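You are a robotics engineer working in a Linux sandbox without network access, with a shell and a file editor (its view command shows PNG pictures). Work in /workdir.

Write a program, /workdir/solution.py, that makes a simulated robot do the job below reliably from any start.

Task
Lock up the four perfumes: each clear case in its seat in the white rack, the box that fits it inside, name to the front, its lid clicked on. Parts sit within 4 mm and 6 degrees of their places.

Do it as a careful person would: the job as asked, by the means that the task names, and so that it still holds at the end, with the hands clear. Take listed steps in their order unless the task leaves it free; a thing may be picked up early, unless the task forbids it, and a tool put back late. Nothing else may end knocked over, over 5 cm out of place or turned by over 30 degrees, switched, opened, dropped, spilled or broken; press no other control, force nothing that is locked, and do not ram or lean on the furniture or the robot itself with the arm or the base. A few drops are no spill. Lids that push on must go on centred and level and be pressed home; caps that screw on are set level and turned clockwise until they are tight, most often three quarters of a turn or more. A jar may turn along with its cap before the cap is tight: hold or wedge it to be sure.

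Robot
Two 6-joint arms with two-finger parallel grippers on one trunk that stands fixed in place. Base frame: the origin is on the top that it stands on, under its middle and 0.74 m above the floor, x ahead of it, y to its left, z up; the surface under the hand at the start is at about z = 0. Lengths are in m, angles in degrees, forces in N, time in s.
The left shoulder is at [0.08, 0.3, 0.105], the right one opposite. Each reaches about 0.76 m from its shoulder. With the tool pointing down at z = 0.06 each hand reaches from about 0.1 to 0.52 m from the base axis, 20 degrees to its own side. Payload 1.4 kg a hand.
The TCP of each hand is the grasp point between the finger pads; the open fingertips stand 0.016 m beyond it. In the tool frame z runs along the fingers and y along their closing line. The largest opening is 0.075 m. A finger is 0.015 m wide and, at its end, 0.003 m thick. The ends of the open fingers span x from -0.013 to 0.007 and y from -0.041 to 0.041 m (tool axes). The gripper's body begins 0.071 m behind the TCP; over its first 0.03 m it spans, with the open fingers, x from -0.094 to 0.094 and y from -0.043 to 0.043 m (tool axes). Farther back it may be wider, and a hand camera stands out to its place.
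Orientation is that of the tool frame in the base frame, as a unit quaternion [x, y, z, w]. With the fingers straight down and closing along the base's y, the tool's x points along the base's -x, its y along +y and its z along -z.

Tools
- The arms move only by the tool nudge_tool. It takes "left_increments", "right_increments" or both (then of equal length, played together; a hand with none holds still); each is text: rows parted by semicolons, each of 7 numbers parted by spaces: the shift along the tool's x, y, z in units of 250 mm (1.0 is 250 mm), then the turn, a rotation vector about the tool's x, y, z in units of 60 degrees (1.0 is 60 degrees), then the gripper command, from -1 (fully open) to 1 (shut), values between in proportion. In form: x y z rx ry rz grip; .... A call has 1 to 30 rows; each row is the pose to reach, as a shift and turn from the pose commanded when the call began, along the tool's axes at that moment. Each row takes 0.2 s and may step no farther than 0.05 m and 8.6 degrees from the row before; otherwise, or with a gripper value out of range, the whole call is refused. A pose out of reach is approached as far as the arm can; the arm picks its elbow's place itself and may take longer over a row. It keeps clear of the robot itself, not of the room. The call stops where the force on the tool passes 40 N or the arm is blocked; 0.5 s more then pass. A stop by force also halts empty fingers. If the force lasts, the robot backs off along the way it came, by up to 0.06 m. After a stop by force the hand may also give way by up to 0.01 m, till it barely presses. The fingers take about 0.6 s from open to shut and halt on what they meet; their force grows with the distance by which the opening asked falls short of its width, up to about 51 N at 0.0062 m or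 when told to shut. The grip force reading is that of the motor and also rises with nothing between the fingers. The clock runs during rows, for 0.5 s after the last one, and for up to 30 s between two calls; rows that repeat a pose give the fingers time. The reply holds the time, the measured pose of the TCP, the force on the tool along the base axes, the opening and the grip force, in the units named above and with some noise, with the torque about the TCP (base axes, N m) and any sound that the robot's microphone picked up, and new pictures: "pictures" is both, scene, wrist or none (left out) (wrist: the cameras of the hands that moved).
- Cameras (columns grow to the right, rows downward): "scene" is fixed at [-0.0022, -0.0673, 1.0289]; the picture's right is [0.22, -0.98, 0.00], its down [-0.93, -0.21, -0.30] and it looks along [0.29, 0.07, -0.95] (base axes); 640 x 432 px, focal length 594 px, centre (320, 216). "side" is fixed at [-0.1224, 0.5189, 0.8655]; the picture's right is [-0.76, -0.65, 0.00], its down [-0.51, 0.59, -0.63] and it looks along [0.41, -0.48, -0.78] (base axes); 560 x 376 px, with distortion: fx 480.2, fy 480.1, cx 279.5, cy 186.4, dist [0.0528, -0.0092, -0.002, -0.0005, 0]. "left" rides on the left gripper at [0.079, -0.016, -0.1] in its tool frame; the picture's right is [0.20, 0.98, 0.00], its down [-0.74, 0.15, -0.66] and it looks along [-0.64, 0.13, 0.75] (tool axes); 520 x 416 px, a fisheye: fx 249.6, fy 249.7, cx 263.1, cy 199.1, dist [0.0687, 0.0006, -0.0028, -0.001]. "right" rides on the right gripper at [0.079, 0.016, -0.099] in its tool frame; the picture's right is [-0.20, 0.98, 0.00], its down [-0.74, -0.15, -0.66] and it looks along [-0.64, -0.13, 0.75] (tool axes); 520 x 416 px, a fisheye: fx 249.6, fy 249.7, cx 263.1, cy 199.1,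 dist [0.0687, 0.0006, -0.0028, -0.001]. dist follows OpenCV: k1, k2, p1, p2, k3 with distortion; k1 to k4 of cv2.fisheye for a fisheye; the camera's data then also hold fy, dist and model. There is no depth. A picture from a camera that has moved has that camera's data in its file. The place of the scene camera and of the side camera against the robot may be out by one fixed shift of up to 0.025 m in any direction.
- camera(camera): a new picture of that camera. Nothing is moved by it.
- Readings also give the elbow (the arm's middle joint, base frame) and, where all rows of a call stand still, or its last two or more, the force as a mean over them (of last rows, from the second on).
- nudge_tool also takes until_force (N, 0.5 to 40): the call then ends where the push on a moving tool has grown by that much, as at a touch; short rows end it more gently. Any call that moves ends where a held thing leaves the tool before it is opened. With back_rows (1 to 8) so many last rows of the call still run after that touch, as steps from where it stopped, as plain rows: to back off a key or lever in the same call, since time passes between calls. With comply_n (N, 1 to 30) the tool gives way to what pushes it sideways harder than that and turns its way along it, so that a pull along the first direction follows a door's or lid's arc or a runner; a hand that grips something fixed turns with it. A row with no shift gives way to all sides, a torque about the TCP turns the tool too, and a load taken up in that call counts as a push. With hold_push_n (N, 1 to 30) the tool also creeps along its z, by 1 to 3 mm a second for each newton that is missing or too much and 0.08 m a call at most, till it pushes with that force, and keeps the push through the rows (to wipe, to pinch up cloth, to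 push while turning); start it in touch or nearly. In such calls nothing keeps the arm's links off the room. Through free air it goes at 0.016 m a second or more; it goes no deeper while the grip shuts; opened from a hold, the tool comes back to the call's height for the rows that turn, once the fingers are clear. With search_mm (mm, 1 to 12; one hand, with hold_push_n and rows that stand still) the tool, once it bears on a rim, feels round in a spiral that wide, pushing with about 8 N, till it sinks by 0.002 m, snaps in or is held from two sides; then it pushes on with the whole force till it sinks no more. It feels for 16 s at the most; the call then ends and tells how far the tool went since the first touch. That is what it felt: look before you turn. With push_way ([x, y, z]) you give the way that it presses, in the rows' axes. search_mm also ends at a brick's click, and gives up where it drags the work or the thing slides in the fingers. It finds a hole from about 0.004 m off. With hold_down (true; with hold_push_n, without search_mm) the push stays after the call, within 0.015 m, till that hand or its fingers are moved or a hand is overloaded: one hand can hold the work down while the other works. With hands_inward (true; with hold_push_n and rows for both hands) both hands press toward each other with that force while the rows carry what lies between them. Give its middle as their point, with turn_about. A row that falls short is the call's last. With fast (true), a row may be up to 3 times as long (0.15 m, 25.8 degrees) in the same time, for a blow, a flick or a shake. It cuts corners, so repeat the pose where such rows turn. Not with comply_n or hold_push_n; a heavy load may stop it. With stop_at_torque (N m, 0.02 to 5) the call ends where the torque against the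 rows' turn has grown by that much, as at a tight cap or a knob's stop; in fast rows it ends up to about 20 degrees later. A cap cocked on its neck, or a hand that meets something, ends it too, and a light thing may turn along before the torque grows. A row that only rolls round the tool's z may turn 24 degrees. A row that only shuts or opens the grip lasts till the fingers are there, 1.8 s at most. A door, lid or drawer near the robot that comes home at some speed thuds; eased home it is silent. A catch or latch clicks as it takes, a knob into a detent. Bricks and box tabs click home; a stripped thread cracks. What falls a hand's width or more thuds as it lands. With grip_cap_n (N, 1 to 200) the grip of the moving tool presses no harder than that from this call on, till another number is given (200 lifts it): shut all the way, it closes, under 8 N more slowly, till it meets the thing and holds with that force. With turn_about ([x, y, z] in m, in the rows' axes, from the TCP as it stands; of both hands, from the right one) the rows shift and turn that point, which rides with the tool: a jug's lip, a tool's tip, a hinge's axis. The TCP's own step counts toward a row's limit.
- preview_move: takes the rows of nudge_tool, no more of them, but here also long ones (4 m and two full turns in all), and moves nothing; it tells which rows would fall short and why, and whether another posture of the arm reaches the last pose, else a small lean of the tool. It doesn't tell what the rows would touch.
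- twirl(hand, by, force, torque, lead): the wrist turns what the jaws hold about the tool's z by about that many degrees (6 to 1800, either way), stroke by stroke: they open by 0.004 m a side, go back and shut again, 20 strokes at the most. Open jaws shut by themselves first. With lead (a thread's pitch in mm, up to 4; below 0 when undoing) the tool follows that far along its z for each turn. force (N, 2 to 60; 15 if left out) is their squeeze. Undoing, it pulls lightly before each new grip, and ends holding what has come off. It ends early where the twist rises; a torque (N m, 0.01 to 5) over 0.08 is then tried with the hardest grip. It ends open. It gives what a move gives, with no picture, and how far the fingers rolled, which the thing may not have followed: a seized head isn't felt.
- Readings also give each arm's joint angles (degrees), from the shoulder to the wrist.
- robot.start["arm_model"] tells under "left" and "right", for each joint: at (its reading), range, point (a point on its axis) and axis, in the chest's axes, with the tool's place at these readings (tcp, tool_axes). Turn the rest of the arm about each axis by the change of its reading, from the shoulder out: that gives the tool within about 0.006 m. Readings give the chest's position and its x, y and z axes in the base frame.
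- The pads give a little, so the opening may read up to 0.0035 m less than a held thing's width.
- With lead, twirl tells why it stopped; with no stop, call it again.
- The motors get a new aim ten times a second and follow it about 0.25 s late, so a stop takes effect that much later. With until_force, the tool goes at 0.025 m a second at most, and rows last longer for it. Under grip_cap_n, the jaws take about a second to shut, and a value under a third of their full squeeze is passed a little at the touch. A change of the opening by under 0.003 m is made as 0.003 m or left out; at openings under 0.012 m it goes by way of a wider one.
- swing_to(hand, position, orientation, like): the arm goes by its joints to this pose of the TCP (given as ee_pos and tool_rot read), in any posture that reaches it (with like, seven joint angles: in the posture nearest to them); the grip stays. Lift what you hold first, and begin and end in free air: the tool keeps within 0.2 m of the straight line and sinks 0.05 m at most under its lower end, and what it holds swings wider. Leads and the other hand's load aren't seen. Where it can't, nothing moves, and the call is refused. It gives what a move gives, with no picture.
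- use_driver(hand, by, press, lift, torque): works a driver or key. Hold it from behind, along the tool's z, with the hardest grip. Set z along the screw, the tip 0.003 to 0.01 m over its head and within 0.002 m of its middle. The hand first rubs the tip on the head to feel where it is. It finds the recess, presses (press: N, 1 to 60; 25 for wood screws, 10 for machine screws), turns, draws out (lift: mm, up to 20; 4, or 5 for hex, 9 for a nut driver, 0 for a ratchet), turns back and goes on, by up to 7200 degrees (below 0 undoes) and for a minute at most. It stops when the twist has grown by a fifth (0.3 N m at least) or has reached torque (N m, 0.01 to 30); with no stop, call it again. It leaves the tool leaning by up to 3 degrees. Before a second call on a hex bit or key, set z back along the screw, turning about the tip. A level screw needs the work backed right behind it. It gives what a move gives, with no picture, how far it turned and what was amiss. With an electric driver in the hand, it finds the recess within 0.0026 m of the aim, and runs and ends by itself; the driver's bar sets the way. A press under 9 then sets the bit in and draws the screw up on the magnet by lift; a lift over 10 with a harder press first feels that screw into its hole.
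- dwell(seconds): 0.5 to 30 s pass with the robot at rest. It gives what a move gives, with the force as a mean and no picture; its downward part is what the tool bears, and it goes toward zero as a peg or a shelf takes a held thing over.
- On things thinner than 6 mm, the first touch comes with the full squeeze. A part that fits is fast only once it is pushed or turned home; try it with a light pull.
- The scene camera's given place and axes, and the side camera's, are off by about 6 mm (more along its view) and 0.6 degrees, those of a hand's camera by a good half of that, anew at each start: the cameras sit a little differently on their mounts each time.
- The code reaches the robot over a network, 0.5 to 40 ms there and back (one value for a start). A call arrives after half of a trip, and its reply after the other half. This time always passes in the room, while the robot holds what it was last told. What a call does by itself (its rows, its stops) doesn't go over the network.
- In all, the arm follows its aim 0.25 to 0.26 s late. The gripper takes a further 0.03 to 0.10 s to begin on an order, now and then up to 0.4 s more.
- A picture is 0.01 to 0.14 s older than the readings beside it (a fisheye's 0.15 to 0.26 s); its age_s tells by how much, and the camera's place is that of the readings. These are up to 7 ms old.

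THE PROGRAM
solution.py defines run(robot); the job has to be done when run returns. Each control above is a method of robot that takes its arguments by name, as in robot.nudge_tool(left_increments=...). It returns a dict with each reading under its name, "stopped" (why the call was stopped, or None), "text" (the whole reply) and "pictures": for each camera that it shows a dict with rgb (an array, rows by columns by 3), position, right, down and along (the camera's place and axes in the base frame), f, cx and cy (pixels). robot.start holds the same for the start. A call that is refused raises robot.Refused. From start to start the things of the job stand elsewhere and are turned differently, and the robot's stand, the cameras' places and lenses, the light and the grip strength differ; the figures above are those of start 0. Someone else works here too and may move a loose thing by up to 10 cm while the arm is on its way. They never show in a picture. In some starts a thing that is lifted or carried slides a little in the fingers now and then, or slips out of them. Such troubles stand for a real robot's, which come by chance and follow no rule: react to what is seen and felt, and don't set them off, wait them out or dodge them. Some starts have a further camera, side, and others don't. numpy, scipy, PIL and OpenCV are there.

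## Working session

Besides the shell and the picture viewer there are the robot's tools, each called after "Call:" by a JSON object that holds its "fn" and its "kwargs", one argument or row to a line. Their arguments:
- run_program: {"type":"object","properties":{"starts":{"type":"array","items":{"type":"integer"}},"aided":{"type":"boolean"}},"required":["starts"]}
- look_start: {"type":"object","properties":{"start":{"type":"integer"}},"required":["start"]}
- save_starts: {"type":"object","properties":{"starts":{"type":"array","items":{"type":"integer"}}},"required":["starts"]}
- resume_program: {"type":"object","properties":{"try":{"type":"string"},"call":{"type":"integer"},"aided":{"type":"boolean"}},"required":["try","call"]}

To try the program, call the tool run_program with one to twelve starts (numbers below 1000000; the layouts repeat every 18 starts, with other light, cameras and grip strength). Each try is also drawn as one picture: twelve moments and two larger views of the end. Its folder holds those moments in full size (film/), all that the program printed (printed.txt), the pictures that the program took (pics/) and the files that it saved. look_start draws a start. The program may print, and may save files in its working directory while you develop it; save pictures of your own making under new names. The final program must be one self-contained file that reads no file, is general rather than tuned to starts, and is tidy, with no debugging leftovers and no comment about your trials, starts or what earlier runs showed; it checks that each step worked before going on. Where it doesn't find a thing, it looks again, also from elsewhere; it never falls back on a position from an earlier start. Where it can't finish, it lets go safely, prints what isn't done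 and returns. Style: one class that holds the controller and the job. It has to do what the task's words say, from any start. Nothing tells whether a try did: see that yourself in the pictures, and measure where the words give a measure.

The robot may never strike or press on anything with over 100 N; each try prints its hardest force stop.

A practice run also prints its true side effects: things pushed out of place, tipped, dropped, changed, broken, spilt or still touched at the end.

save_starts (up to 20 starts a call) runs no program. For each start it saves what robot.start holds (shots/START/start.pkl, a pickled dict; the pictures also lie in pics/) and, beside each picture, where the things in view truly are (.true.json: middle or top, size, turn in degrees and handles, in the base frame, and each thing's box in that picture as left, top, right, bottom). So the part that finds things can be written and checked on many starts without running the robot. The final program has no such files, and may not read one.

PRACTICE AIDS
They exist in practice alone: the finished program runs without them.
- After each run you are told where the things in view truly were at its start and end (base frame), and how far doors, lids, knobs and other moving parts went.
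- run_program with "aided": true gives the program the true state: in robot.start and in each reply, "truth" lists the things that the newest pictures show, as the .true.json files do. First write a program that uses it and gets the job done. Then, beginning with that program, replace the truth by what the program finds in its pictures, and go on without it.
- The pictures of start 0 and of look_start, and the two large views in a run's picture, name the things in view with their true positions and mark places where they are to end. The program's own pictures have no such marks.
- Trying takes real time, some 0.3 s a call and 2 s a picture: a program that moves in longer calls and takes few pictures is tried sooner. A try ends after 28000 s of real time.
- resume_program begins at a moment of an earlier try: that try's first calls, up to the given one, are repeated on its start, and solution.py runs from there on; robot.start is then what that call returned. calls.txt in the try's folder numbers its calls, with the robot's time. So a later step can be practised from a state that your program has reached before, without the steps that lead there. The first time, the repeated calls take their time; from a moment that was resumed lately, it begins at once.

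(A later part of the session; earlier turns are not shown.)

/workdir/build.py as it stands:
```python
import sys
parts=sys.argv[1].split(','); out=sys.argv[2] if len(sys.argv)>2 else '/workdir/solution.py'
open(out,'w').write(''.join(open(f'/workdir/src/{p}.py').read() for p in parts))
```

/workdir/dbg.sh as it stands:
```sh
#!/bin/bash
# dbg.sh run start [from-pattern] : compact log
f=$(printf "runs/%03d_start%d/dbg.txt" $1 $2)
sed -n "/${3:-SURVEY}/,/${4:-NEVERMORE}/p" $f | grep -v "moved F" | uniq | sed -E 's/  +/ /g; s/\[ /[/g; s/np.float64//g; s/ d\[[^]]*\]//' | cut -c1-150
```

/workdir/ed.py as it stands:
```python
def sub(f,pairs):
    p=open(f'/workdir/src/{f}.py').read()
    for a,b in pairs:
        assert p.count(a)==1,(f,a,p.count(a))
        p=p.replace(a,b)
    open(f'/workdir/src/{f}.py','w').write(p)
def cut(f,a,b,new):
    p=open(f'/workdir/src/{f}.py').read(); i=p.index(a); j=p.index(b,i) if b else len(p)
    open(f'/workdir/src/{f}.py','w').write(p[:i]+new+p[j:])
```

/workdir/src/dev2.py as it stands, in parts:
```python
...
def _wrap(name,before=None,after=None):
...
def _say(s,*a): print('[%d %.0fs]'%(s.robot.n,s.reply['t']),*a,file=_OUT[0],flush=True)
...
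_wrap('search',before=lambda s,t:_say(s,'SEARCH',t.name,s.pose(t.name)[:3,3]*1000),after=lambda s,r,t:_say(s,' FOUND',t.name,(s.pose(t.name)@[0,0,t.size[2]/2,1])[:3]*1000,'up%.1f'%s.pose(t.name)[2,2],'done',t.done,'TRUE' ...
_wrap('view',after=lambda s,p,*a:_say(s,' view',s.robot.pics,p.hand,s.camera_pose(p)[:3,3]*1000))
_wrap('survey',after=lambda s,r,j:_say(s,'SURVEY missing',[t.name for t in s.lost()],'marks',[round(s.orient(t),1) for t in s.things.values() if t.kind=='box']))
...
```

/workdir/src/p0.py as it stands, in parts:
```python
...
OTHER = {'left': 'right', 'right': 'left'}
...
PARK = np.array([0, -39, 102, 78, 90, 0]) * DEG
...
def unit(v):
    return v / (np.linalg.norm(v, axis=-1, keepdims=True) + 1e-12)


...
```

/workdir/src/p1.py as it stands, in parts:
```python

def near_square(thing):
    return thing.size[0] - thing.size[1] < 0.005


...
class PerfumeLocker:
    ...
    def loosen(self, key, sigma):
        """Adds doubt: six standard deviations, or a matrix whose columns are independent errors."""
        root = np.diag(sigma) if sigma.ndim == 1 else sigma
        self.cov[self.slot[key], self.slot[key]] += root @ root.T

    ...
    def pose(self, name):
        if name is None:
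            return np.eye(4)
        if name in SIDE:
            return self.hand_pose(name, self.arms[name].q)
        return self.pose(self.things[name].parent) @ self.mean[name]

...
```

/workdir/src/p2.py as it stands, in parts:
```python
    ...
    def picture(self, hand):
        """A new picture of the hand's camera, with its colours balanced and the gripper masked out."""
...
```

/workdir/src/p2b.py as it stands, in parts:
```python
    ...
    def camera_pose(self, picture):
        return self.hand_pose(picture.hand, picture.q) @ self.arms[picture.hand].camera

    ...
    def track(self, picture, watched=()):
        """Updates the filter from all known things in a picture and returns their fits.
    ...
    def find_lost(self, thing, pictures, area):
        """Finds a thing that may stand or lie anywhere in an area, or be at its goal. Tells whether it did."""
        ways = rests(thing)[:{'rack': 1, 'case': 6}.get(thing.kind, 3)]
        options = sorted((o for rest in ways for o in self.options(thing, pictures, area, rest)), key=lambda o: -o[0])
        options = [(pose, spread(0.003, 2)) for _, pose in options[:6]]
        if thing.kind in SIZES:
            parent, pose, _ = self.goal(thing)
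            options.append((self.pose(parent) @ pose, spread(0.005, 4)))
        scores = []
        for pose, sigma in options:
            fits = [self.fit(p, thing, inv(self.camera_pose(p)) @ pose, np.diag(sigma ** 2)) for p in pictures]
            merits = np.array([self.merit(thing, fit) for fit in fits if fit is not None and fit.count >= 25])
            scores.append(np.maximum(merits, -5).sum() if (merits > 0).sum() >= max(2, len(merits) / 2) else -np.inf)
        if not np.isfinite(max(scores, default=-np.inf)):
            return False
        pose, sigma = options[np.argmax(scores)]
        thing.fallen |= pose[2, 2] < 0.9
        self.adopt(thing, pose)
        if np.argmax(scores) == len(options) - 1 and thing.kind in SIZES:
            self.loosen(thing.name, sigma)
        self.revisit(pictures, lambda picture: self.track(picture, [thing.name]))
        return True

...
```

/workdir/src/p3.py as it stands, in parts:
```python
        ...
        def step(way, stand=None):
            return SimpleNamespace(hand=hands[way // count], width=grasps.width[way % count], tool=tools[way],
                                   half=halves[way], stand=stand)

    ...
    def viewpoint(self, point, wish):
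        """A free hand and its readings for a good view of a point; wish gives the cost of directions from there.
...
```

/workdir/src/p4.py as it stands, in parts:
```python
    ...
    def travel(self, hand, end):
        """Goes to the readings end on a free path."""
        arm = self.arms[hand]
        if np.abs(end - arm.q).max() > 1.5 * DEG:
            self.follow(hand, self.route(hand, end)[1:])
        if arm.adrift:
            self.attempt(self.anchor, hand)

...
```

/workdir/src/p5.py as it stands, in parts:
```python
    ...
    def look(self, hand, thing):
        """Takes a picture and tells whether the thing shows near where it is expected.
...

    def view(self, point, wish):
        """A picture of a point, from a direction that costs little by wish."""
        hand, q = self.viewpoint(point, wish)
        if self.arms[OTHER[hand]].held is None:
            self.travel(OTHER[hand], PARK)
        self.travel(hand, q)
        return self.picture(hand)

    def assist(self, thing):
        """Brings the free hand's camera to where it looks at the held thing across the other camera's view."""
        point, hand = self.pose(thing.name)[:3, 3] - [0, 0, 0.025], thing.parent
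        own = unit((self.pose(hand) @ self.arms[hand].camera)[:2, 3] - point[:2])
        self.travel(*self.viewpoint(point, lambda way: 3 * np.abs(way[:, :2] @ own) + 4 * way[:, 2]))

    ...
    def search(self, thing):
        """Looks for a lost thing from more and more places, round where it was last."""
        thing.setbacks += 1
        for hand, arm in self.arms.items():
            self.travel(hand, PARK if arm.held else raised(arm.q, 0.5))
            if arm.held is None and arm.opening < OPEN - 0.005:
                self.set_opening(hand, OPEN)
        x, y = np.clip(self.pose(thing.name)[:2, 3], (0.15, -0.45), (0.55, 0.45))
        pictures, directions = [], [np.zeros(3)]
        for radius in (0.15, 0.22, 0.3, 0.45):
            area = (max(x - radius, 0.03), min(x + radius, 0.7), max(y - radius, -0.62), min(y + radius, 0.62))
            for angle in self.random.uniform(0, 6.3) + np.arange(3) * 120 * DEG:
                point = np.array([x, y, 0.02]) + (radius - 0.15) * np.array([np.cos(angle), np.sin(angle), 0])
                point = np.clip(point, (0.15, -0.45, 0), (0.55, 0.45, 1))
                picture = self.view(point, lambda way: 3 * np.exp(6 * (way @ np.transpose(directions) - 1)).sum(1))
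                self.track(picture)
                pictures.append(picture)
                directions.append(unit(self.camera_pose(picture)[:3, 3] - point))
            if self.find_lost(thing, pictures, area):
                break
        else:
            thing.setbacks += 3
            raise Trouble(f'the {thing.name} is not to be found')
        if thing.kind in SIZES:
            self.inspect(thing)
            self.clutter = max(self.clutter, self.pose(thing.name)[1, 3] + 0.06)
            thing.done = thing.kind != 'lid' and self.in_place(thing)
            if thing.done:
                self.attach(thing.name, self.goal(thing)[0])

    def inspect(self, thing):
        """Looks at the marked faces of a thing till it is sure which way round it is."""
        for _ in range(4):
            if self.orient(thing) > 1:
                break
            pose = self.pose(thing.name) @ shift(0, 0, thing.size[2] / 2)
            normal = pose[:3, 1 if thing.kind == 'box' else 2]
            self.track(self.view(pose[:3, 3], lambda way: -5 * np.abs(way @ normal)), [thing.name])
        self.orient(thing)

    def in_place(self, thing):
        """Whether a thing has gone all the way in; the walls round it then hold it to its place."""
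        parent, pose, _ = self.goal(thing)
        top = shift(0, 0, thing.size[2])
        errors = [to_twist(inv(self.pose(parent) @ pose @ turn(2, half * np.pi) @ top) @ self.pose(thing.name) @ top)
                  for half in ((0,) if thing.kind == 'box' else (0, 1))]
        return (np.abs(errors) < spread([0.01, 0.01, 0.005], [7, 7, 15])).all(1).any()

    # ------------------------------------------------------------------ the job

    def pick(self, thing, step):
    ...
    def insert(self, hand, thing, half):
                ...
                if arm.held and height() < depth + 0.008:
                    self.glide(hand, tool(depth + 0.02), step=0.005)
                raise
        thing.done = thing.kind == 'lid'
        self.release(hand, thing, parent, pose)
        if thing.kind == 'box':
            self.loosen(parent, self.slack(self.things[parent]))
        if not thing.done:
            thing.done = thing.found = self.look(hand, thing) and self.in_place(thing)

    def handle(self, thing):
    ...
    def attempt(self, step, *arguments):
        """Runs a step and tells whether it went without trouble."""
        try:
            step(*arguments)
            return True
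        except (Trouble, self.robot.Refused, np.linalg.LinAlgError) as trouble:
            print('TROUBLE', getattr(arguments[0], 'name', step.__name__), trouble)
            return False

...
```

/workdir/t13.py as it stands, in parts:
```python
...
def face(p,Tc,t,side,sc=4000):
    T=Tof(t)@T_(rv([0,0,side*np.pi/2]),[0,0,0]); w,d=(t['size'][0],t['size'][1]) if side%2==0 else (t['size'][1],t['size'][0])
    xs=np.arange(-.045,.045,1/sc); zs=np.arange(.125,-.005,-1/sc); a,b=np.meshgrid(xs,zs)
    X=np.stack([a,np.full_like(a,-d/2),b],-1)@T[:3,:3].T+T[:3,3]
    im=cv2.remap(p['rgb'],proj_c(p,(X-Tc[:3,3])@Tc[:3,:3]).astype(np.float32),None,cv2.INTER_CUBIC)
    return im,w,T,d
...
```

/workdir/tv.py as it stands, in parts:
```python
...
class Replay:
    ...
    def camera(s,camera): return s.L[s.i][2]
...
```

```bash
cd /workdir && cat ts.py ts2.py ts3.py tc.py; ./dbg.sh 14 9 | head -90
```

```text
from tv import *
import copy
np.set_printoptions(precision=1,suppress=True,linewidth=200)
MM=spread(.001,1)
def states(run,st):
    out={}
    with open(f'/workdir/runs/{run:03d}_start{st}/states.pkl','rb') as f:
        while True:
            try: s=pickle.load(f); out[s[0]]=s[1:]
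            except EOFError: break
    return out
_C={}
def at(run,st,k):
    if (run,st) not in _C: _C[run,st]=(plog(run,st),states(run,st))
    L,S=_C[run,st]; n,d,slack=S[k]; R=Replay(L); R.i=n
    R.start=load(0); P=PerfumeLocker(R); fresh=P.things; P.__dict__.update(copy.deepcopy(d))
    for nm,t in P.things.items(): t.outline=fresh[nm].outline
    for a in P.arms.values(): a.adrift=False
    P.reply=[r for nm,kw,r in L[:n] if nm=='nudge_tool'][-1]; h=L[n][1]['camera']; q=P.arms[h].q; side=P.arms[h].side
    p=P.picture(h); p.q=q; p.side=side; P.arms[h].q=q; P.arms[h].side=side; p.truth=tmap(L[n][2].get('truth',[]))
    return P,p,slack
if __name__=='__main__':
    run,st=int(sys.argv[1]),int(sys.argv[2]); ims=[]; sc=2 if len(sys.argv)<=7 else 1
    for k in map(int,sys.argv[3:]):
        P,p,slack=at(run,st,k); fits=P.track(p,slack); im=canvas(p,sc,False)
        for n,f in fits.items():
            if f is not None: drawfit(im,f,sc)
        cv2.putText(im,str(k),(5,20),0,.7,(255,255,0),2); ims.append(im)
    mosaic('m0',ims,min(len(ims),2 if sc==2 else 4))
from ts import *
# zoomed crop around the slack thing: raw | with fits
run,st=int(sys.argv[1]),int(sys.argv[2]); ims=[]; sc=3
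for k in map(int,sys.argv[3:]):
    P,p,slack=at(run,st,k); fits=P.track(p,slack); raw=canvas(p,sc,False); im=raw.copy()
    for n,f in fits.items():
        if f is not None: drawfit(im,f,sc)
    f=fits[list(slack)[0]]; c=f.edges.pixels.mean(0) if f is not None else np.array([260,208])
    x=int(np.clip(c[0]-110,0,300))*sc; y=int(np.clip(c[1]-110,0,196))*sc
    ims+=[raw[y:y+220*sc,x:x+220*sc],im[y:y+220*sc,x:x+220*sc]]
    print(k,{n:(round(f.quality,2),f.count) for n,f in fits.items() if f is not None})
mosaic('m0',ims,2)
from ts import *
# crops around a named thing: raw | masked with fits ; args: run:start:pic:name[:half]
ims=[]
for a in sys.argv[1:]:
    a=a.split(':'); run,st,k=map(int,a[:3]); n=a[3].replace('_',' '); R=int(a[4]) if len(a)>4 else 80; sc=int(480/(2*R))
    P,p,slack=at(run,st,k); c=P.project(p,(inv(P.camera_pose(p))@P.pose(n)@[0,0,P.things[n].size[2]*.7,1])[:3]); fits=P.track(p,slack); raw=canvas(p,sc,False); im=canvas(p,sc,True)
    for m,f in fits.items():
        if f is not None: drawfit(im,f,sc)
    x=int(np.clip(c[0]-R,0,520-2*R))*sc; y=int(np.clip(c[1]-R,0,416-2*R))*sc
    ims+=[cv2.resize(i[y:y+2*R*sc,x:x+2*R*sc],(480,480)) for i in (raw,im)]
    print(k,{n:'%.2f/%d'%(f.quality,f.count) for n,f in fits.items() if f is not None})
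mosaic('m0',ims,4 if len(ims)>2 else 2)
from tp import *
import pickle
np.set_printoptions(precision=1,suppress=True,linewidth=200)
def ck(run,st,n):
    pics,d,T=pickle.load(open(f'/workdir/runs/{run:03d}_start{st}/ck_{n}.pkl','rb'))
    P=PerfumeLocker(SimpleNamespace(start=d['reply']))
    for k,t in d['things'].items(): t.outline=P.things[k].outline
    P.__dict__.update(d); return P
[30 73s] SURVEY missing [] marks [(2.5), (0.4), (3.7), (3.7)]
[30 73s] PLAN squat case left w43 t15 half0 at [312.6 347.7 0. ] up1.0 
[33 97s] pic 13 l rack:100/14! *sqc:99/200
[35 102s] grip 42.6 f30.2 centre 0.0
[37 104s] pic 14 l *sqc:94/141
[40 114s] pic 15 l rack:91/80 *sqc:86/131 EST[1.6 -0.6 35.2] TRUE[1.5 -3. 36. ] y0 t3/0
[44 125s] settle [-4. -1.1] -> [-0.4 -0.3 -0.1 -0.2 -0.2] n 3 h 10.4
[45 125s] pic 16 l rack:72/77 *sqc:79/125 EST[-0.4 0.6 24.9] TRUE[-0.5 -1. 26. ] y-1 t1/0
[48 134s] settle [-1.4 0. ] -> [-0.6 0.2 0. -0.2 -0.3] n 3 h 10.9
[49 134s] pic 17 l rack:77/79 *sqc:79/129 EST[0.2 0.8 25. ] TRUE[-0.5 -1. 26. ] y-1 t1/0
[50 137s] settle [-0.7 0.2] -> [-0.4 0.3 0. -0.2 -0.2] n 1 h 11.4
[55 146s] pic 18 l rack:76/86 *sqc:94/128 EST[-0.4 0.6 -0. ] TRUE[-0.5 -1. 0. ] y0 t0/0
[55 146s] PLAN broad case left w43 t20 half0 at [394.6 415.7 0. ] up1.0 
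[59 158s] pic 19 l *brc:91/190
[61 163s] grip 42.6 f30.2 centre -0.4
[63 165s] pic 20 l *brc:88/117
[66 177s] pic 21 l rack:78/124 *brc:66/123 EST[0.4 1.1 34.4] TRUE[-0.5 -0. 35. ] y0 t3/0
[69 185s] settle [-1.2 2.9] -> [0.4 -0.3 -0.3 -0.3 0. ] n 2 h 9.4
[70 185s] pic 22 l rack:81/132 *brc:74/124 EST[0.3 0.5 23.4] TRUE[-0.5 -0. 24. ] y0 t1/0
[70 185s] settle [-0.3 -0.4] -> [-0.3 -0.4 -0.3 -0.2 0. ] n 0 h 9.4
[75 193s] pic 23 l rack:78/141 *brc:89/112 EST[0.3 0.6 -0. ] TRUE[-0.5 -0. 0. ] y0 t0/0
[75 193s] PLAN slim case left w56 t25 half1 at [491.5 364.4 0. ] up1.0 
[78 202s] pic 24 l *slc:97/172
[80 206s] grip 56.4 f31.0 centre -0.7
[82 208s] pic 25 l *slc:94/128
[84 213s] pic 26 l rack:92/243 *slc:90/122 EST[-0.7 -1.1 30.8] TRUE[-0.5 -1. 31. ] y0 t3/0
[88 224s] settle [0.2 5.7] -> [-0.1 0.1 -0.4 0.5 0.2] n 3 h 11.5
[89 224s] pic 27 l rack:93/247 *slc:91/122 EST[0.6 0.2 25.3] TRUE[0.5 0. 25. ] y0 t3/0
[89 224s] settle [-0.3 0.3] -> [-0.3 0.3 -0.4 0.5 0.2] n 0 h 11.3
[94 232s] pic 28 l rack:94/315 *slc:95/118 EST[0.3 0.7 -0. ] TRUE[0.5 1. -0. ] y0 t0/0
[94 232s] PLAN tall case left w45 t20 half1 at [225.5 465.2 0. ] up1.0 
[97 239s] pic 29 l rack:94/134 *tac:95/169
[99 244s] grip 44.5 f30.6 centre -0.6
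[101 246s] pic 30 l rack:95/112 *tac:96/121
[103 250s] pic 31 l rack:89/196 *tac:93/121 EST[-2.6 -0.5 32.1] TRUE[-2.5 0. 32. ] y0 t4/0
[106 258s] settle [0.5 5.9] -> [0.4 0.3 -0.1 0.2 -0.3] n 2 h 9.5
[107 258s] pic 32 l rack:90/223 *tac:85/120 EST[-0.3 0.1 23.8] TRUE[-0.5 0. 24. ] y-1 t2/0
[109 264s] settle [0.4 0.5] -> [0.5 0.5 -0.1 0.2 -0.3] n 2 h 9.8
[114 273s] pic 33 l rack:92/275 *tac:93/109 EST[-0.5 -0.1 -0. ] TRUE[-0.5 0. 0. ] y0 t0/0
[114 273s] PLAN tall box left w36 t30 half0 at [375.2 -132.4 0. ] up1.0 
[117 279s] pic 34 l rack:100/12! *tab:97/92
[119 285s] grip 35.8 f19.4 centre -0.9
[121 287s] pic 35 l *tab:97/71
[124 295s] pic 36 l rack:83/30 tac:97/49 *tab:91/69 EST[2.2 8.5 118.9] TRUE[-2. -8. 119.] y0 t3/0
[129 309s] settle [2.2 -3.6] -> [-0.4 0.5 0.4 0.2 -1. ] n 4 h 10.1
[130 309s] pic 37 l rack:92/52 tac:89/47 *tab:88/69 EST[0.4 3.3 113.9] TRUE[-0. -2. 114.] y-1 t2/0
[130 309s] settle [0.2 -0. ] -> [0.2 -0. 0.3 0.1 -1. ] n 0 h 10.0
[135 319s] pic 38 l rack:77/176 tac:82/84 *tab:60/74! EST[0. 0. -0.] TRUE[1. -2. -0.] y0 t0/0
[135 319s] SEARCH tall box [342.6 235.1 12. ]
[139 325s] view 39 left [192.1 222.9 250.1]
[142 333s] view 40 right [335.4 -51.7 195.2]
[146 347s] view 41 left [341.7 348.7 300.9]
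[146 347s] pic 41 l tac:74/85 *tab:67/79! EST[0. 0. -0.] TRUE[1. -2. -0.] y0 t0/0
[146 347s] pic 41 r rack:60/123! tac:63/101! *tab:86/73 EST[10.4 0.6 -2.1] TRUE[1. -2. -0.] y0 t0/0
[146 347s] pic 41 l *tab:50/92! EST[10.4 0.6 -2.1] TRUE[1. -2. -0.] y0 t0/0
[149 358s] view 42 left [103.3 299.5 198.7]
[149 358s] pic 42 l rack:80/328 tac:70/54 *tab:76/71 EST[1.3 5. 0.9] TRUE[1. -2. -0.] y0 t0/0
[149 358s] FOUND tall box [336.9 236.4 71.9] up1.0 done False TRUE [0.341, 0.236, 0.071] 0
[149 358s] TROUBLE tall box Trouble('it is out of reach')
[149 358s] PLAN slim box right w48 t5 half0 at [161.3 -192.1 0. ] up1.0 stand [160. -90.] up1
[153 369s] pic 43 r rack:83/179 slc:95/24 *slb:95/90
[155 374s] grip 47.7 f20.0 centre 0.0
[157 376s] pic 44 r rack:89/107 *slb:98/61
[159 380s] pic 45 r rack:74/114 *slb:100/61
[162 387s] PLAN slim box left w48 t20 half0 at [160. -90. 0.] up1.0 
[166 399s] pic 46 l rack:85/88 *slb:100/90
[168 404s] grip 47.7 f20.0 centre -1.3
[170 406s] pic 47 l rack:84/71 *slb:100/66
[172 413s] pic 48 l rack:84/160 slc:92/66 *slb:100/63 EST[-0.9 2.4 106.1] TRUE[1. -2. 106.] y-1 t4/0
[175 420s] settle [0.6 -0.6] -> [-0.6 -0.4 0. -0.1 0.5] n 2 h 10.4
[176 420s] pic 49 l rack:82/157 slc:90/76 *slb:98/63 EST[2. 2.1 98.6] TRUE[-2. -2. 98.] y0 t2/0
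[178 427s] settle [-1.2 -0.3] -> [-0.5 -0.4 0. -0.2 0.9] n 2 h 10.5
[183 437s] pic 50 l rack:89/271 slc:88/77 *slb:77/72 EST[-0.2 0.3 -0. ] TRUE[1. 0. 0.] y1 t0/0
[183 437s] PLAN broad box right w34 t30 half0 at [286.9 -182.8 0. ] up1.0 
[187 446s] pic 51 r rack:63/124 brc:83/106 *brb:97/71
[189 452s] grip 33.7 f19.2 centre -0.2
[191 453s] pic 52 r brc:98/50 *brb:100/42
[193 460s] pic 53 r rack:84/39 brc:92/39 *brb:91/46 EST[3.9 -4.5 88.3] TRUE[4. -4. 88.] y0 t2/0
[198 474s] settle [2.8 -0.9] -> [-0.3 0.4 0.2 0.1 -0.3] n 4 h 9.2
[199 474s] pic 54 r rack:79/44 brc:88/68 *brb:96/31 EST[-0.2 -0.6 81. ] TRUE[-0. -1. 81.] y0 t1/0
[199 474s] settle [-0.5 -0.1] -> [-0.5 -0.1 0.1 -0. -0.3] n 0 h 9.0
[204 482s] pic 55 r rack:75/65 brc:71/82 *brb:100/41 EST[0.4 0.8 -0. ] TRUE[0. 1. 0.] y1 t0/0
[204 482s] PLAN squat box right w34 t20 half0 at [260.8 -271.4 0. ] up1.0 
[207 489s] pic 56 r rack:89/230 sqc:59/86! *sqb:96/86
[209 495s] grip 33.7 f20.5 centre -0.5
[211 497s] pic 57 r rack:90/250 sqc:59/112! *sqb:98/50
[213 502s] pic 58 r rack:81/48 sqc:69/78 *sqb:97/47 EST[2.3 -1.6 73. ] TRUE[3. -2. 74.] y0 t2/0
[218 516s] settle [2.4 -0.6] -> [0.3 0.1 0.2 0.2 1. ] n 4 h 9.0
[219 516s] pic 59 r rack:89/46 sqc:89/77 *sqb:100/47 EST[1.1 0.9 65.3] TRUE[2. 1. 66.] y0 t2/0
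[220 519s] settle [1. 1.4] -> [0.1 0.6 0.2 0.3 0.7] n 1 h 9.8
```

```bash
cd /workdir && export OMP_NUM_THREADS=1 OPENBLAS_NUM_THREADS=1 && python3 build.py rec,p0,p1,p2,p2b,p3,p4,p5,dev,dev2 && python3 ts3.py 14:9:38:tall_box:90 14:9:42:tall_box:60
```

```text
38 {'rack': '0.77/176', 'broad case': '0.80/111', 'slim case': '0.88/108', 'tall case': '0.82/84', 'squat case': '0.89/45', 'tall box': '0.64/25'}
42 {'rack': '0.80/328', 'broad box': '1.00/118', 'tall lid': '1.00/96', 'slim lid': '1.00/104', 'squat case': '0.88/112', 'broad case': '0.73/111', 'slim case': '0.88/75', 'squat lid': '1.00/23', 'tall case': '0.70/54', 'tall box': '1.00/30'}
```

View /workdir/v/m0.png

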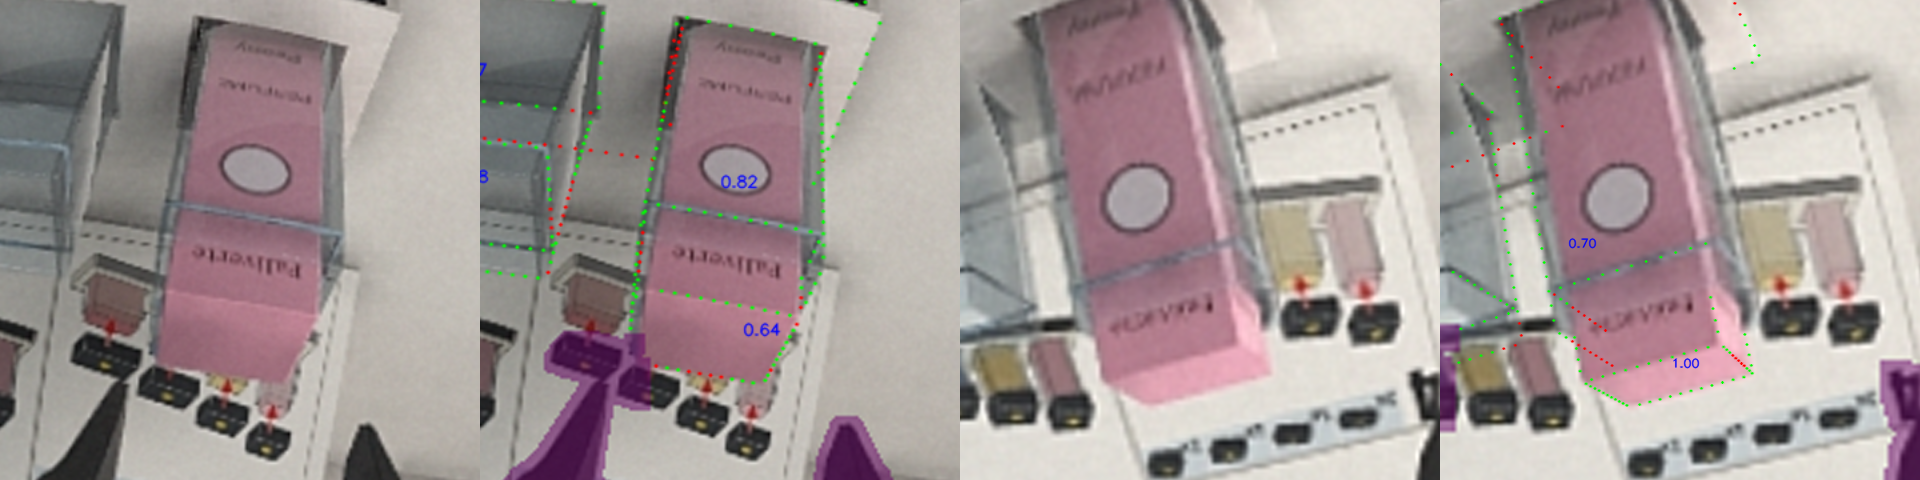

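```bash
cd /workdir && export OMP_NUM_THREADS=1 OPENBLAS_NUM_THREADS=1 && python3 - <<'EOF'
from ed import *
sub('p5',[('''    def view(self, point, wish):
        """A picture of a point, from a direction that costs little by wish."""
        hand, q = self.viewpoint(point, wish)
        if self.arms[OTHER[hand]].held is None:
            self.travel(OTHER[hand], PARK)
        self.travel(hand, q)
        return self.picture(hand)
''','''    def face(self, point, wish):
        """Turns a camera on a point, from a direction that costs little by wish. Returns its hand."""
        hand, q = self.viewpoint(point, wish)
        if self.arms[OTHER[hand]].held is None:
            self.travel(OTHER[hand], PARK)
        self.travel(hand, q)
        return hand

    def bearing(self, hand, point):
        """The direction from a point to the hand's camera."""
        return unit((self.pose(hand) @ self.arms[hand].camera)[:3, 3] - point)
'''),
('''        own = unit((self.pose(hand) @ self.arms[hand].camera)[:2, 3] - point[:2])
''','''        own = unit(self.bearing(hand, point)[:2])
'''),
('''        point, hand = self.pose(thing.name)[:3, 3] - [0, 0, 0.025], thing.parent
        own = unit(self.bearing(hand, point)[:2])
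''','''        point = self.pose(thing.name)[:3, 3] - [0, 0, 0.025]
        own = unit(self.bearing(thing.parent, point)[:2])
'''),
('''                picture = self.view(point, lambda way: 3 * np.exp(6 * (way @ np.transpose(directions) - 1)).sum(1))
                self.track(picture)
                pictures.append(picture)
                directions.append(unit(self.camera_pose(picture)[:3, 3] - point))
''','''                hand = self.face(point, lambda way: sameness(way, directions))
                pictures.append(self.picture(hand))
                directions.append(self.bearing(hand, point))
                self.track(pictures[-1])
'''),
('''            self.track(self.view(pose[:3, 3], lambda way: -5 * np.abs(way @ normal)), [thing.name])
''','''            self.track(self.picture(self.face(pose[:3, 3], lambda way: -5 * np.abs(way @ normal))), [thing.name])
'''),
('''    # ------------------------------------------------------------------ the job
''','''    def confirm(self, hand, thing):
        """Whether a thing that was let go in its place is seen there. A poor view is followed by others."""
        top, directions = (self.pose(thing.name) @ [0, 0, thing.size[2], 1])[:3], []
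        while not self.look(hand, thing):
            directions.append(self.bearing(hand, top))
            if len(directions) == 3:
                return False
            hand = self.face(top, lambda way: sameness(way, directions))
        return self.in_place(thing)

    # ------------------------------------------------------------------ the job
'''),
('''            thing.done = thing.found = self.look(hand, thing) and self.in_place(thing)
''','''            thing.found = thing.done = self.confirm(hand, thing)
'''),
("print('TROUBLE', getattr(arguments[0], 'name', step.__name__), trouble)","print(f\"{getattr(arguments[0], 'name', step.__name__)}: {trouble}\")"),
])
sub('p0',[('''def near_square(thing):''','''def sameness(ways, directions):
    """A cost for looking from these ways, after the given directions have been tried."""
    return 3 * np.exp(6 * (ways @ np.transpose(directions) - 1)).sum(1)


def near_square(thing):''')])
sub('p2b',[('''            self.loosen(thing.name, sigma)
''','''            self.loosen(thing.name, sigma)
            thing.marks += 50 * np.trace(thing.sides, axis1=1, axis2=2)  # it got there as it was held
''')])
sub('dev2',[("_wrap('view',after=lambda s,p,*a:_say(s,' view',s.robot.pics,p.hand,s.camera_pose(p)[:3,3]*1000))","_wrap('face',after=lambda s,h,*a:_say(s,' view',s.robot.pics+1,h,(s.pose(h)@s.arms[h].camera)[:3,3]*1000))")])
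EOF
python3 build.py rec,p0,p1,p2,p2b,p3,p4,p5,dev,dev2 && time python3 tk.py plain 0 18
```

```text
0 ok 7s regrips 2 
1 ok 7s regrips 3 
2 ok 8s regrips 3 
3 ok 12s regrips 4 
4 ok 8s regrips 3 
5 ok 7s regrips 2 
6 ok 8s regrips 3 
7 ok 7s regrips 2 
8 ok 8s regrips 4 
9 ok 13s regrips 2 !broad lid no free path
10 ok 7s regrips 2 
11 ok 8s regrips 3 
12 ok 6s regrips 1 
13 ok 8s regrips 3 
14 ok 6s regrips 1 
15 ok 8s regrips 3 
16 ok 8s regrips 3 
17 ok 9s regrips 3 Traceback (most recent call last):
  File "<stdin>", line 59, in <module>
  File "/workdir/ed.py", line 4, in sub
    assert p.count(a)==1,(f,a,p.count(a))
           ^^^^^^^^^^^^^
AssertionError: ('p0', 'def near_square(thing):', 0)

real	1m17.310s
user	2m19.839s
sys	0m4.467s
```

```bash
cd /workdir && export OMP_NUM_THREADS=1 OPENBLAS_NUM_THREADS=1 && grep -n "def near_square" src/p*.py && python3 - <<'EOF'
from ed import *
sub('p1',[('''def near_square(thing):''','''def sameness(ways, directions):
    """A cost for looking from these ways, after the given directions have been tried."""
    return 3 * np.exp(6 * (ways @ np.transpose(directions) - 1)).sum(1)


def near_square(thing):''')])
sub('p2b',[('''            self.loosen(thing.name, sigma)
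''','''            self.loosen(thing.name, sigma)
            thing.marks += 50 * np.trace(thing.sides, axis1=1, axis2=2)  # it got there as it was held
''')])
sub('dev2',[("_wrap('view',after=lambda s,p,*a:_say(s,' view',s.robot.pics,p.hand,s.camera_pose(p)[:3,3]*1000))","_wrap('face',after=lambda s,h,*a:_say(s,' view',s.robot.pics+1,h,(s.pose(h)@s.arms[h].camera)[:3,3]*1000))")])
EOF
python3 build.py rec,p0,p1,p2,p2b,p3,p4,p5,dev,dev2 && python3 -c "import solution" && grep -n "self.view(" src/p*.py | grep -v p5x
```

```text
src/p1.py:3:def near_square(thing):
```

Call:
{"fn": "run_program", "kwargs": {
  "starts": [0,1,3,4],
  "aided": true
}}

```text
start 0: the program ran to its end; ended at 934 s after 407 calls; force stops 0; side effects: none; picture: runs/016_start0/film.png
truly, at the start (base frame, m): perfume rack middle [0.378, 0.047, 0.011], turned -101.0 degrees; tall security case middle [0.288, 0.419, 0.054], turned 110.0 degrees; perfume box middle [0.446, -0.171, 0.059], turned -89.0 degrees; slim security case middle [0.433, 0.321, 0.046], turned -64.0 degrees; perfume box middle [0.235, -0.284, 0.051], turned -92.0 degrees; broad security case middle [0.387, 0.428, 0.038], turned 127.0 degrees; perfume box middle [0.299, -0.204, 0.043], turned -117.0 degrees; squat security case middle [0.301, 0.297, 0.03], turned -81.0 degrees; perfume box middle [0.485, -0.266, 0.035], turned -111.0 degrees; tall case lid middle [0.257, -0.033, 0.015], turned -81.0 degrees; slim case lid middle [0.206, 0.164, 0.015], turned -86.0 degrees; broad case lid middle [0.125, -0.11, 0.015], turned -76.0 degrees; squat case lid middle [0.103, 0.087, 0.015], turned -78.0 degrees; buff tester bottle middle [0.38, 0.54, 0.037], turned -99.0 degrees; perfume rack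 leaflet middle [0.579, 0.06, 0.133], turned -90.0 degrees; bottle pump middle [0.28, 0.553, 0.052], turned -90.0 degrees
truly, at the end (base frame, m): perfume rack middle [0.378, 0.047, 0.011], turned -101.0 degrees; tall security case middle [0.404, 0.187, 0.062], turned 80.0 degrees; perfume box middle [0.404, 0.189, 0.071], turned -100.0 degrees; slim security case middle [0.39, 0.112, 0.054], turned 79.0 degrees; perfume box middle [0.39, 0.114, 0.063], turned -100.0 degrees; broad security case middle [0.375, 0.023, 0.046], turned 79.0 degrees; perfume box middle [0.376, 0.022, 0.055], turned -101.0 degrees; squat security case middle [0.355, -0.075, 0.038], turned 79.0 degrees; perfume box middle [0.354, -0.076, 0.047], turned -101.0 degrees; tall case lid middle [0.404, 0.187, 0.124], turned -100.0 degrees; slim case lid middle [0.39, 0.112, 0.108], turned -101.0 degrees; broad case lid middle [0.375, 0.023, 0.092], turned -101.0 degrees; squat case lid middle [0.355, -0.075, 0.076], turned -101.0 degrees; buff tester bottle middle [0.38, 0.54, 0.037], turned -99.0 degrees; pump holder middle [0.28, 0.585, 0.028], turned -90.0 degrees; swab pot middle [0.445, 0.58, 0.039], turned 90.0 degrees
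T 84 slim case it is not where it should be
T 304 slim lid it is not where it should be
calls 407 pics 100 sim 934 real 881 cpu 53

start 1: the program ran to its end; ended at 867 s after 375 calls; force stops 0; side effects: none; picture: runs/016_start1/film.png
truly, at the start (base frame, m): perfume rack middle [0.422, -0.052, 0.011], turned -89.0 degrees; tall security case middle [0.24, 0.304, 0.054], turned -62.0 degrees; perfume box middle [0.416, -0.301, 0.059], turned -104.0 degrees; slim security case middle [0.424, 0.177, 0.046], turned 25.0 degrees; perfume box middle [0.373, -0.405, 0.051], turned -174.0 degrees; broad security case middle [0.339, 0.285, 0.038], turned -172.0 degrees; perfume box middle [0.349, -0.294, 0.043], turned -109.0 degrees; squat security case middle [0.344, 0.203, 0.03], turned -90.0 degrees; perfume box middle [0.489, -0.411, 0.035], turned -125.0 degrees; tall case lid middle [0.29, -0.114, 0.015], turned -116.0 degrees; slim case lid middle [0.256, 0.009, 0.015], turned -130.0 degrees; broad case lid middle [0.166, -0.142, 0.015], turned 43.0 degrees; squat case lid middle [0.145, 0.069, 0.015], turned 66.0 degrees; buff tester bottle middle [0.43, 0.44, 0.037], turned -99.0 degrees; bottle pump middle [0.33, 0.453, 0.052], turned -90.0 degrees; pump holder middle [0.33, 0.485, 0.028], turned -90.0 degrees
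truly, at the end (base frame, m): perfume rack middle [0.422, -0.052, 0.011], turned -89.0 degrees; tall security case middle [0.417, 0.091, 0.062], turned -89.0 degrees; perfume box middle [0.416, 0.091, 0.071], turned -89.0 degrees; slim security case middle [0.42, 0.014, 0.054], turned -89.0 degrees; perfume box middle [0.42, 0.015, 0.063], turned -89.0 degrees; broad security case middle [0.423, -0.075, 0.046], turned 91.0 degrees; perfume box middle [0.423, -0.076, 0.055], turned -90.0 degrees; squat security case middle [0.424, -0.176, 0.038], turned -88.0 degrees; perfume box middle [0.423, -0.177, 0.047], turned -89.0 degrees; tall case lid middle [0.417, 0.091, 0.124], turned -89.0 degrees; slim case lid middle [0.42, 0.014, 0.108], turned -89.0 degrees; broad case lid middle [0.423, -0.075, 0.092], turned -88.0 degrees; squat case lid middle [0.424, -0.176, 0.076], turned 92.0 degrees; bottle pump middle [0.33, 0.453, 0.052], turned -90.0 degrees; bottle pump middle [0.33, 0.517, 0.052], turned -90.0 degrees; pump holder middle [0.33, 0.485, 0.028], turned -90.0 degrees
calls 375 pics 94 sim 867 real 816 cpu 48

start 3: the program ran to its end; ended at 925 s after 409 calls; force stops 0; side effects: none; picture: runs/016_start3/film.png
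truly, at the start (base frame, m): perfume rack middle [0.41, 0.005, 0.011], turned -81.0 degrees; tall security case middle [0.22, 0.275, 0.054], turned -69.0 degrees; perfume box middle [0.534, -0.23, 0.059], turned -81.0 degrees; slim security case middle [0.476, 0.251, 0.046], turned -59.0 degrees; perfume box middle [0.375, -0.31, 0.051], turned -69.0 degrees; broad security case middle [0.456, 0.343, 0.038], turned -55.0 degrees; perfume box middle [0.342, -0.229, 0.043], turned -66.0 degrees; squat security case middle [0.361, 0.253, 0.03], turned -83.0 degrees; perfume box middle [0.477, -0.232, 0.035], turned -83.0 degrees; tall case lid middle [0.285, -0.107, 0.015], turned -91.0 degrees; slim case lid middle [0.281, -0.001, 0.015], turned -124.0 degrees; broad case lid middle [0.145, -0.019, 0.015], turned -56.0 degrees; squat case lid middle [0.206, 0.165, 0.015], turned -76.0 degrees; buff tester bottle middle [0.43, 0.49, 0.037], turned -99.0 degrees; bottle pump middle [0.33, 0.503, 0.052], turned -90.0 degrees; pump holder middle [0.33, 0.535, 0.028], turned -90.0 degrees
truly, at the end (base frame, m): perfume rack middle [0.41, 0.005, 0.011], turned -81.0 degrees; tall security case middle [0.387, 0.147, 0.062], turned -81.0 degrees; perfume box middle [0.385, 0.147, 0.071], turned -81.0 degrees; slim security case middle [0.401, 0.07, 0.054], turned -82.0 degrees; perfume box middle [0.402, 0.069, 0.063], turned -81.0 degrees; broad security case middle [0.413, -0.017, 0.046], turned -80.0 degrees; perfume box middle [0.412, -0.017, 0.055], turned -81.0 degrees; squat security case middle [0.429, -0.118, 0.038], turned -81.0 degrees; perfume box middle [0.427, -0.117, 0.047], turned -81.0 degrees; tall case lid middle [0.387, 0.147, 0.124], turned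 -81.0 degrees; slim case lid middle [0.401, 0.07, 0.108], turned 98.0 degrees; broad case lid middle [0.413, -0.017, 0.092], turned -79.0 degrees; squat case lid middle [0.429, -0.118, 0.076], turned -80.0 degrees; bottle pump middle [0.33, 0.503, 0.052], turned -90.0 degrees; bottle pump middle [0.33, 0.567, 0.052], turned -90.0 degrees; pump holder middle [0.33, 0.535, 0.028], turned -90.0 degrees
T 50 squat case it is not where it should be
T 245 squat box the grip missed
calls 409 pics 104 sim 925 real 849 cpu 58

start 4: the program ran to its end; ended at 831 s after 364 calls; force stops 0; side effects: none; picture: runs/016_start4/film.png
truly, at the start (base frame, m): perfume rack middle [0.393, -0.001, 0.011], turned -92.0 degrees; tall security case middle [0.268, 0.252, 0.054], turned 96.0 degrees; perfume box middle [0.485, -0.225, 0.059], turned -79.0 degrees; slim security case middle [0.441, 0.237, 0.046], turned -93.0 degrees; perfume box middle [0.273, -0.347, 0.051], turned 4.0 degrees; broad security case middle [0.427, 0.368, 0.038], turned -88.0 degrees; perfume box middle [0.315, -0.263, 0.043], turned -68.0 degrees; squat security case middle [0.363, 0.255, 0.03], turned -106.0 degrees; perfume box middle [0.525, -0.346, 0.035], turned -66.0 degrees; tall case lid middle [0.279, -0.033, 0.015], turned -87.0 degrees; slim case lid middle [0.286, 0.056, 0.015], turned -100.0 degrees; broad case lid middle [0.175, -0.006, 0.015], turned -60.0 degrees; squat case lid middle [0.25, 0.159, 0.015], turned -73.0 degrees; buff tester bottle middle [0.43, 0.49, 0.037], turned -99.0 degrees; bottle pump middle [0.33, 0.503, 0.052], turned -90.0 degrees; pump holder middle [0.33, 0.535, 0.028], turned -90.0 degrees
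truly, at the end (base frame, m): perfume rack middle [0.393, -0.001, 0.011], turned -92.0 degrees; tall security case middle [0.396, 0.142, 0.062], turned 89.0 degrees; perfume box middle [0.394, 0.143, 0.071], turned -91.0 degrees; slim security case middle [0.395, 0.065, 0.054], turned -93.0 degrees; perfume box middle [0.394, 0.064, 0.063], turned -93.0 degrees; broad security case middle [0.391, -0.025, 0.046], turned 88.0 degrees; perfume box middle [0.392, -0.025, 0.055], turned -92.0 degrees; squat security case middle [0.388, -0.126, 0.038], turned 89.0 degrees; perfume box middle [0.389, -0.125, 0.047], turned -91.0 degrees; tall case lid middle [0.396, 0.142, 0.124], turned -90.0 degrees; slim case lid middle [0.395, 0.065, 0.108], turned -92.0 degrees; broad case lid middle [0.391, -0.025, 0.092], turned -93.0 degrees; squat case lid middle [0.388, -0.126, 0.076], turned -90.0 degrees; bottle pump middle [0.33, 0.503, 0.052], turned -90.0 degrees; bottle pump middle [0.33, 0.567, 0.052], turned -90.0 degrees; pump holder middle [0.33, 0.535, 0.028], turned -90.0 degrees
calls 364 pics 90 sim 831 real 788 cpu 47
```

```bash
cd /workdir && grep -n -B3 -A10 "TROUBLE" runs/016_start0/dbg.txt | grep -v "moved F" | sed -E 's/  +/ /g; s/\[ /[/g; s/np.float64//g; s/^[0-9]+[-:]//' | cut -c1-170; echo ======; grep -n -B4 -A12 "TROUBLE" runs/016_start3/dbg.txt | grep -v "moved F" | sed -E 's/  +/ /g; s/\[ /[/g; s/np.float64//g; s/^[0-9]+[-:]//' | cut -c1-170
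```

```text
[80 200s] pic 25 l rack:71/157 *slc:70/125 d[0.2 0.3 0.4 0.2 0. 0.2] EST[1.2 -0.2 34.8] TRUE[0.4 -0.4 34. ] y0 t4/0
[83 208s] settle [2.7 2.8] -> [0.2 -0.2 0.1 0.1 0.9] n 2 h 9.5
[84 208s] pic 26 l rack:74/158 *slc:62/125! d[0. 0. 0. -0. 0. -0.] EST[0.1 1. 23.5] TRUE[-0.8 0.4 24. ] y1 t2/0
[84 208s] TROUBLE slim case Trouble('it is not where it should be')
[84 208s] REPLAN slim case left w43 t20 half0 at [396.5 104.5 31.5] up1.0 stand [410. 330.] up1
[87 216s] pic 27 l rack:95/45 *slc:79/127 d[-0.3 -0.2 -0.3 -0.2 0.1 -0. ]
[90 223s] PLAN slim case left w56 t20 half0 at [410. 330. 0.] up1.0 
[94 232s] pic 28 l rack:95/63 *slc:91/172 d[3.3 0.2 0.1 -0.1 -0.1 -0.7]
[96 236s] grip 56.8 f28.4 centre 3.7
[98 238s] pic 29 l rack:85/47 *slc:88/120 d[-0.9 1.2 0.8 0.2 0.1 -0.5]
[100 244s] pic 30 l rack:86/288 *slc:83/118 d[-0. -0.1 0. -0. 0.1 0. ] EST[-2.2 -1.2 32.8] TRUE[-2.4 -2. 33. ] y1 t2/0
[103 252s] settle [0.9 -0.5] -> [0. -0.4 0.1 -0.3 0.6] n 2 h 11.0
[104 252s] pic 31 l rack:88/308 *slc:86/116 d[-0. 0. -0. 0. 0. 0.] EST[1.1 -0.3 24.8] TRUE[0.6 -1.4 25. ] y1 t2/0
[107 261s] settle [1. -0.9] -> [0. -0.6 0.2 -0.1 0.4] n 3 h 10.2
--
[298 678s] pic 76 l rack:87/173 slc:73/72 *sll:91/37 d[0.3 0.5 -0.5 -0.3 0.2 -0.2] EST[-0. -1.3 41.7] TRUE[0.2 -1. 42. ] y1 t4/0
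[303 692s] settle [0.8 1.8] -> [0.2 -0.1 -0.4 -0. -0.2] n 4 h 26.4
[304 692s] pic 77 r rack:66/24! slc:80/62 *sll:65/46! d[-0.1 0. -0. -0. -0. 0. ] EST[0.6 -0.8 33.3] TRUE[0.2 -1. 33. ] y1 t3/0
[304 692s] TROUBLE slim lid Trouble('it is not where it should be')
[304 692s] REPLAN slim lid right w49 t35 half0 at [394.3 106.6 126.8] up1.0 stand [240. 150.] up1
[307 702s] pic 78 r rack:81/112 slc:74/87 *sll:100/50 d[-0.2 -0. 0.3 0. 0. -0. ]
[310 708s] PLAN slim lid left w49 t25 half1 at [240. 150. 0.] up1.0 
[314 722s] pic 79 l rack:95/107 slc:53/49! *sll:100/104 d[0.6 -0.6 0.3 0.1 -0.2 0.1]
[316 726s] grip 48.8 f32.1 centre 4.2
[318 728s] pic 80 l rack:97/106 slc:40/35! *sll:98/51 d[-0.7 0. 0.2 -0.2 -0.2 0.2]
[321 740s] pic 81 l rack:100/16 slc:64/14! *sll:98/51 d[-0. -0. 0. -0. 0. 0.] EST[-1.2 -3.8 40.4] TRUE[-1. -5.3 40. ] y0 t6/0
[322 740s] pic 82 r rack:84/234 slc:64/67! *sll:90/32 d[0.4 0.2 -1.7 -0. -0.1 -0.1] EST[-0.7 -3.9 39.6] TRUE[-1. -5.3 40. ] y0 t6/0
[326 750s] settle [-0.9 3.9] -> [0.3 0.4 -0.3 -0.4 -0.3] n 3 h 23.3
[327 750s] pic 83 l *sll:95/46 d[0.1 -0. 0.5 -0. 0. 0. ] EST[0.1 -2.9 30.3] TRUE[-0.2 -4.1 30. ] y0 t4/0
======
[48 134s] NOTE ['head pan, tilt: [8.2, 58.7]']
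[49 137s] NOTE ['head pan, tilt: [8.2, 58.7]']
[49 137s] settle [-0.3 -1.7] -> [0.5 -0.6 0.3 0. -0.2] n 7 h 11.4
[50 137s] pic 17 l rack:64/78! *sqc:58/126! d[-0. 0. -0. 0. -0. -0.] EST[0.5 0.7 25.5] TRUE[-1. -0.3 25. ] y-1 t1/0
[50 137s] TROUBLE squat case Trouble('it is not where it should be')
[50 137s] REPLAN squat case left w43 t34 half0 at [440.6 -116.3 33.5] up1.0 stand [200. -170.] up1
[51 142s] NOTE ['head pan, tilt: [8.2, 58.7]']
[52 142s] pic 18 l rack:96/161 *sqc:58/126! d[-0. -0. -0. 0. -0. 0.]
[53 145s] NOTE ['head pan, tilt: [8.2, 58.7]']
[54 147s] NOTE ['head pan, tilt: [8.2, 58.7]']
[55 149s] NOTE ['head pan, tilt: [8.2, 58.7]']
[55 149s] PLAN squat case right w43 t25 half1 at [200. -170. 0.] up1.0 
[56 155s] NOTE ['head pan, tilt: [8.2, 58.7]']
[57 156s] NOTE ['head pan, tilt: [8.2, 58.7]']
[59 163s] NOTE ['head pan, tilt: [8.2, 58.7]']
[60 163s] pic 19 r rack:95/227 *sqc:78/200 d[0.8 2.1 -0.9 0.2 -0.6 -0.9]
[61 166s] NOTE ['head pan, tilt: [8.2, 58.7]']
--
[243 552s] NOTE ['head pan, tilt: [8.2, 58.7]']
[243 552s] grip 0.0 f38.9 centre 1.2
[244 554s] NOTE ['head pan, tilt: [8.2, 58.7]']
[245 556s] NOTE ['head pan, tilt: [8.2, 58.7]']
[245 556s] TROUBLE squat box Trouble('the grip missed')
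[245 556s] SEARCH squat box [488.3 -230. 0. ]
[246 557s] NOTE ['head pan, tilt: [8.2, 58.7]']
[247 559s] NOTE ['head pan, tilt: [8.2, 58.7]']
[248 561s] NOTE ['head pan, tilt: [8.2, 58.7]']
[248 561s] view 64 right [279.9 -215.3 233.7]
[250 565s] NOTE ['head pan, tilt: [8.2, 58.7]']
[251 571s] NOTE ['head pan, tilt: [8.2, 58.7]']
[251 571s] view 65 left [409.3 45.8 214.5]
[253 576s] NOTE ['head pan, tilt: [8.2, 58.7]']
[254 582s] NOTE ['head pan, tilt: [8.2, 58.7]']
[254 582s] view 66 right [408.1 -324. 267.6]
[255 582s] pic 66 r *sqb:100/75 d[0.7 0.3 -0.3 -0. 0. -0.8]
```

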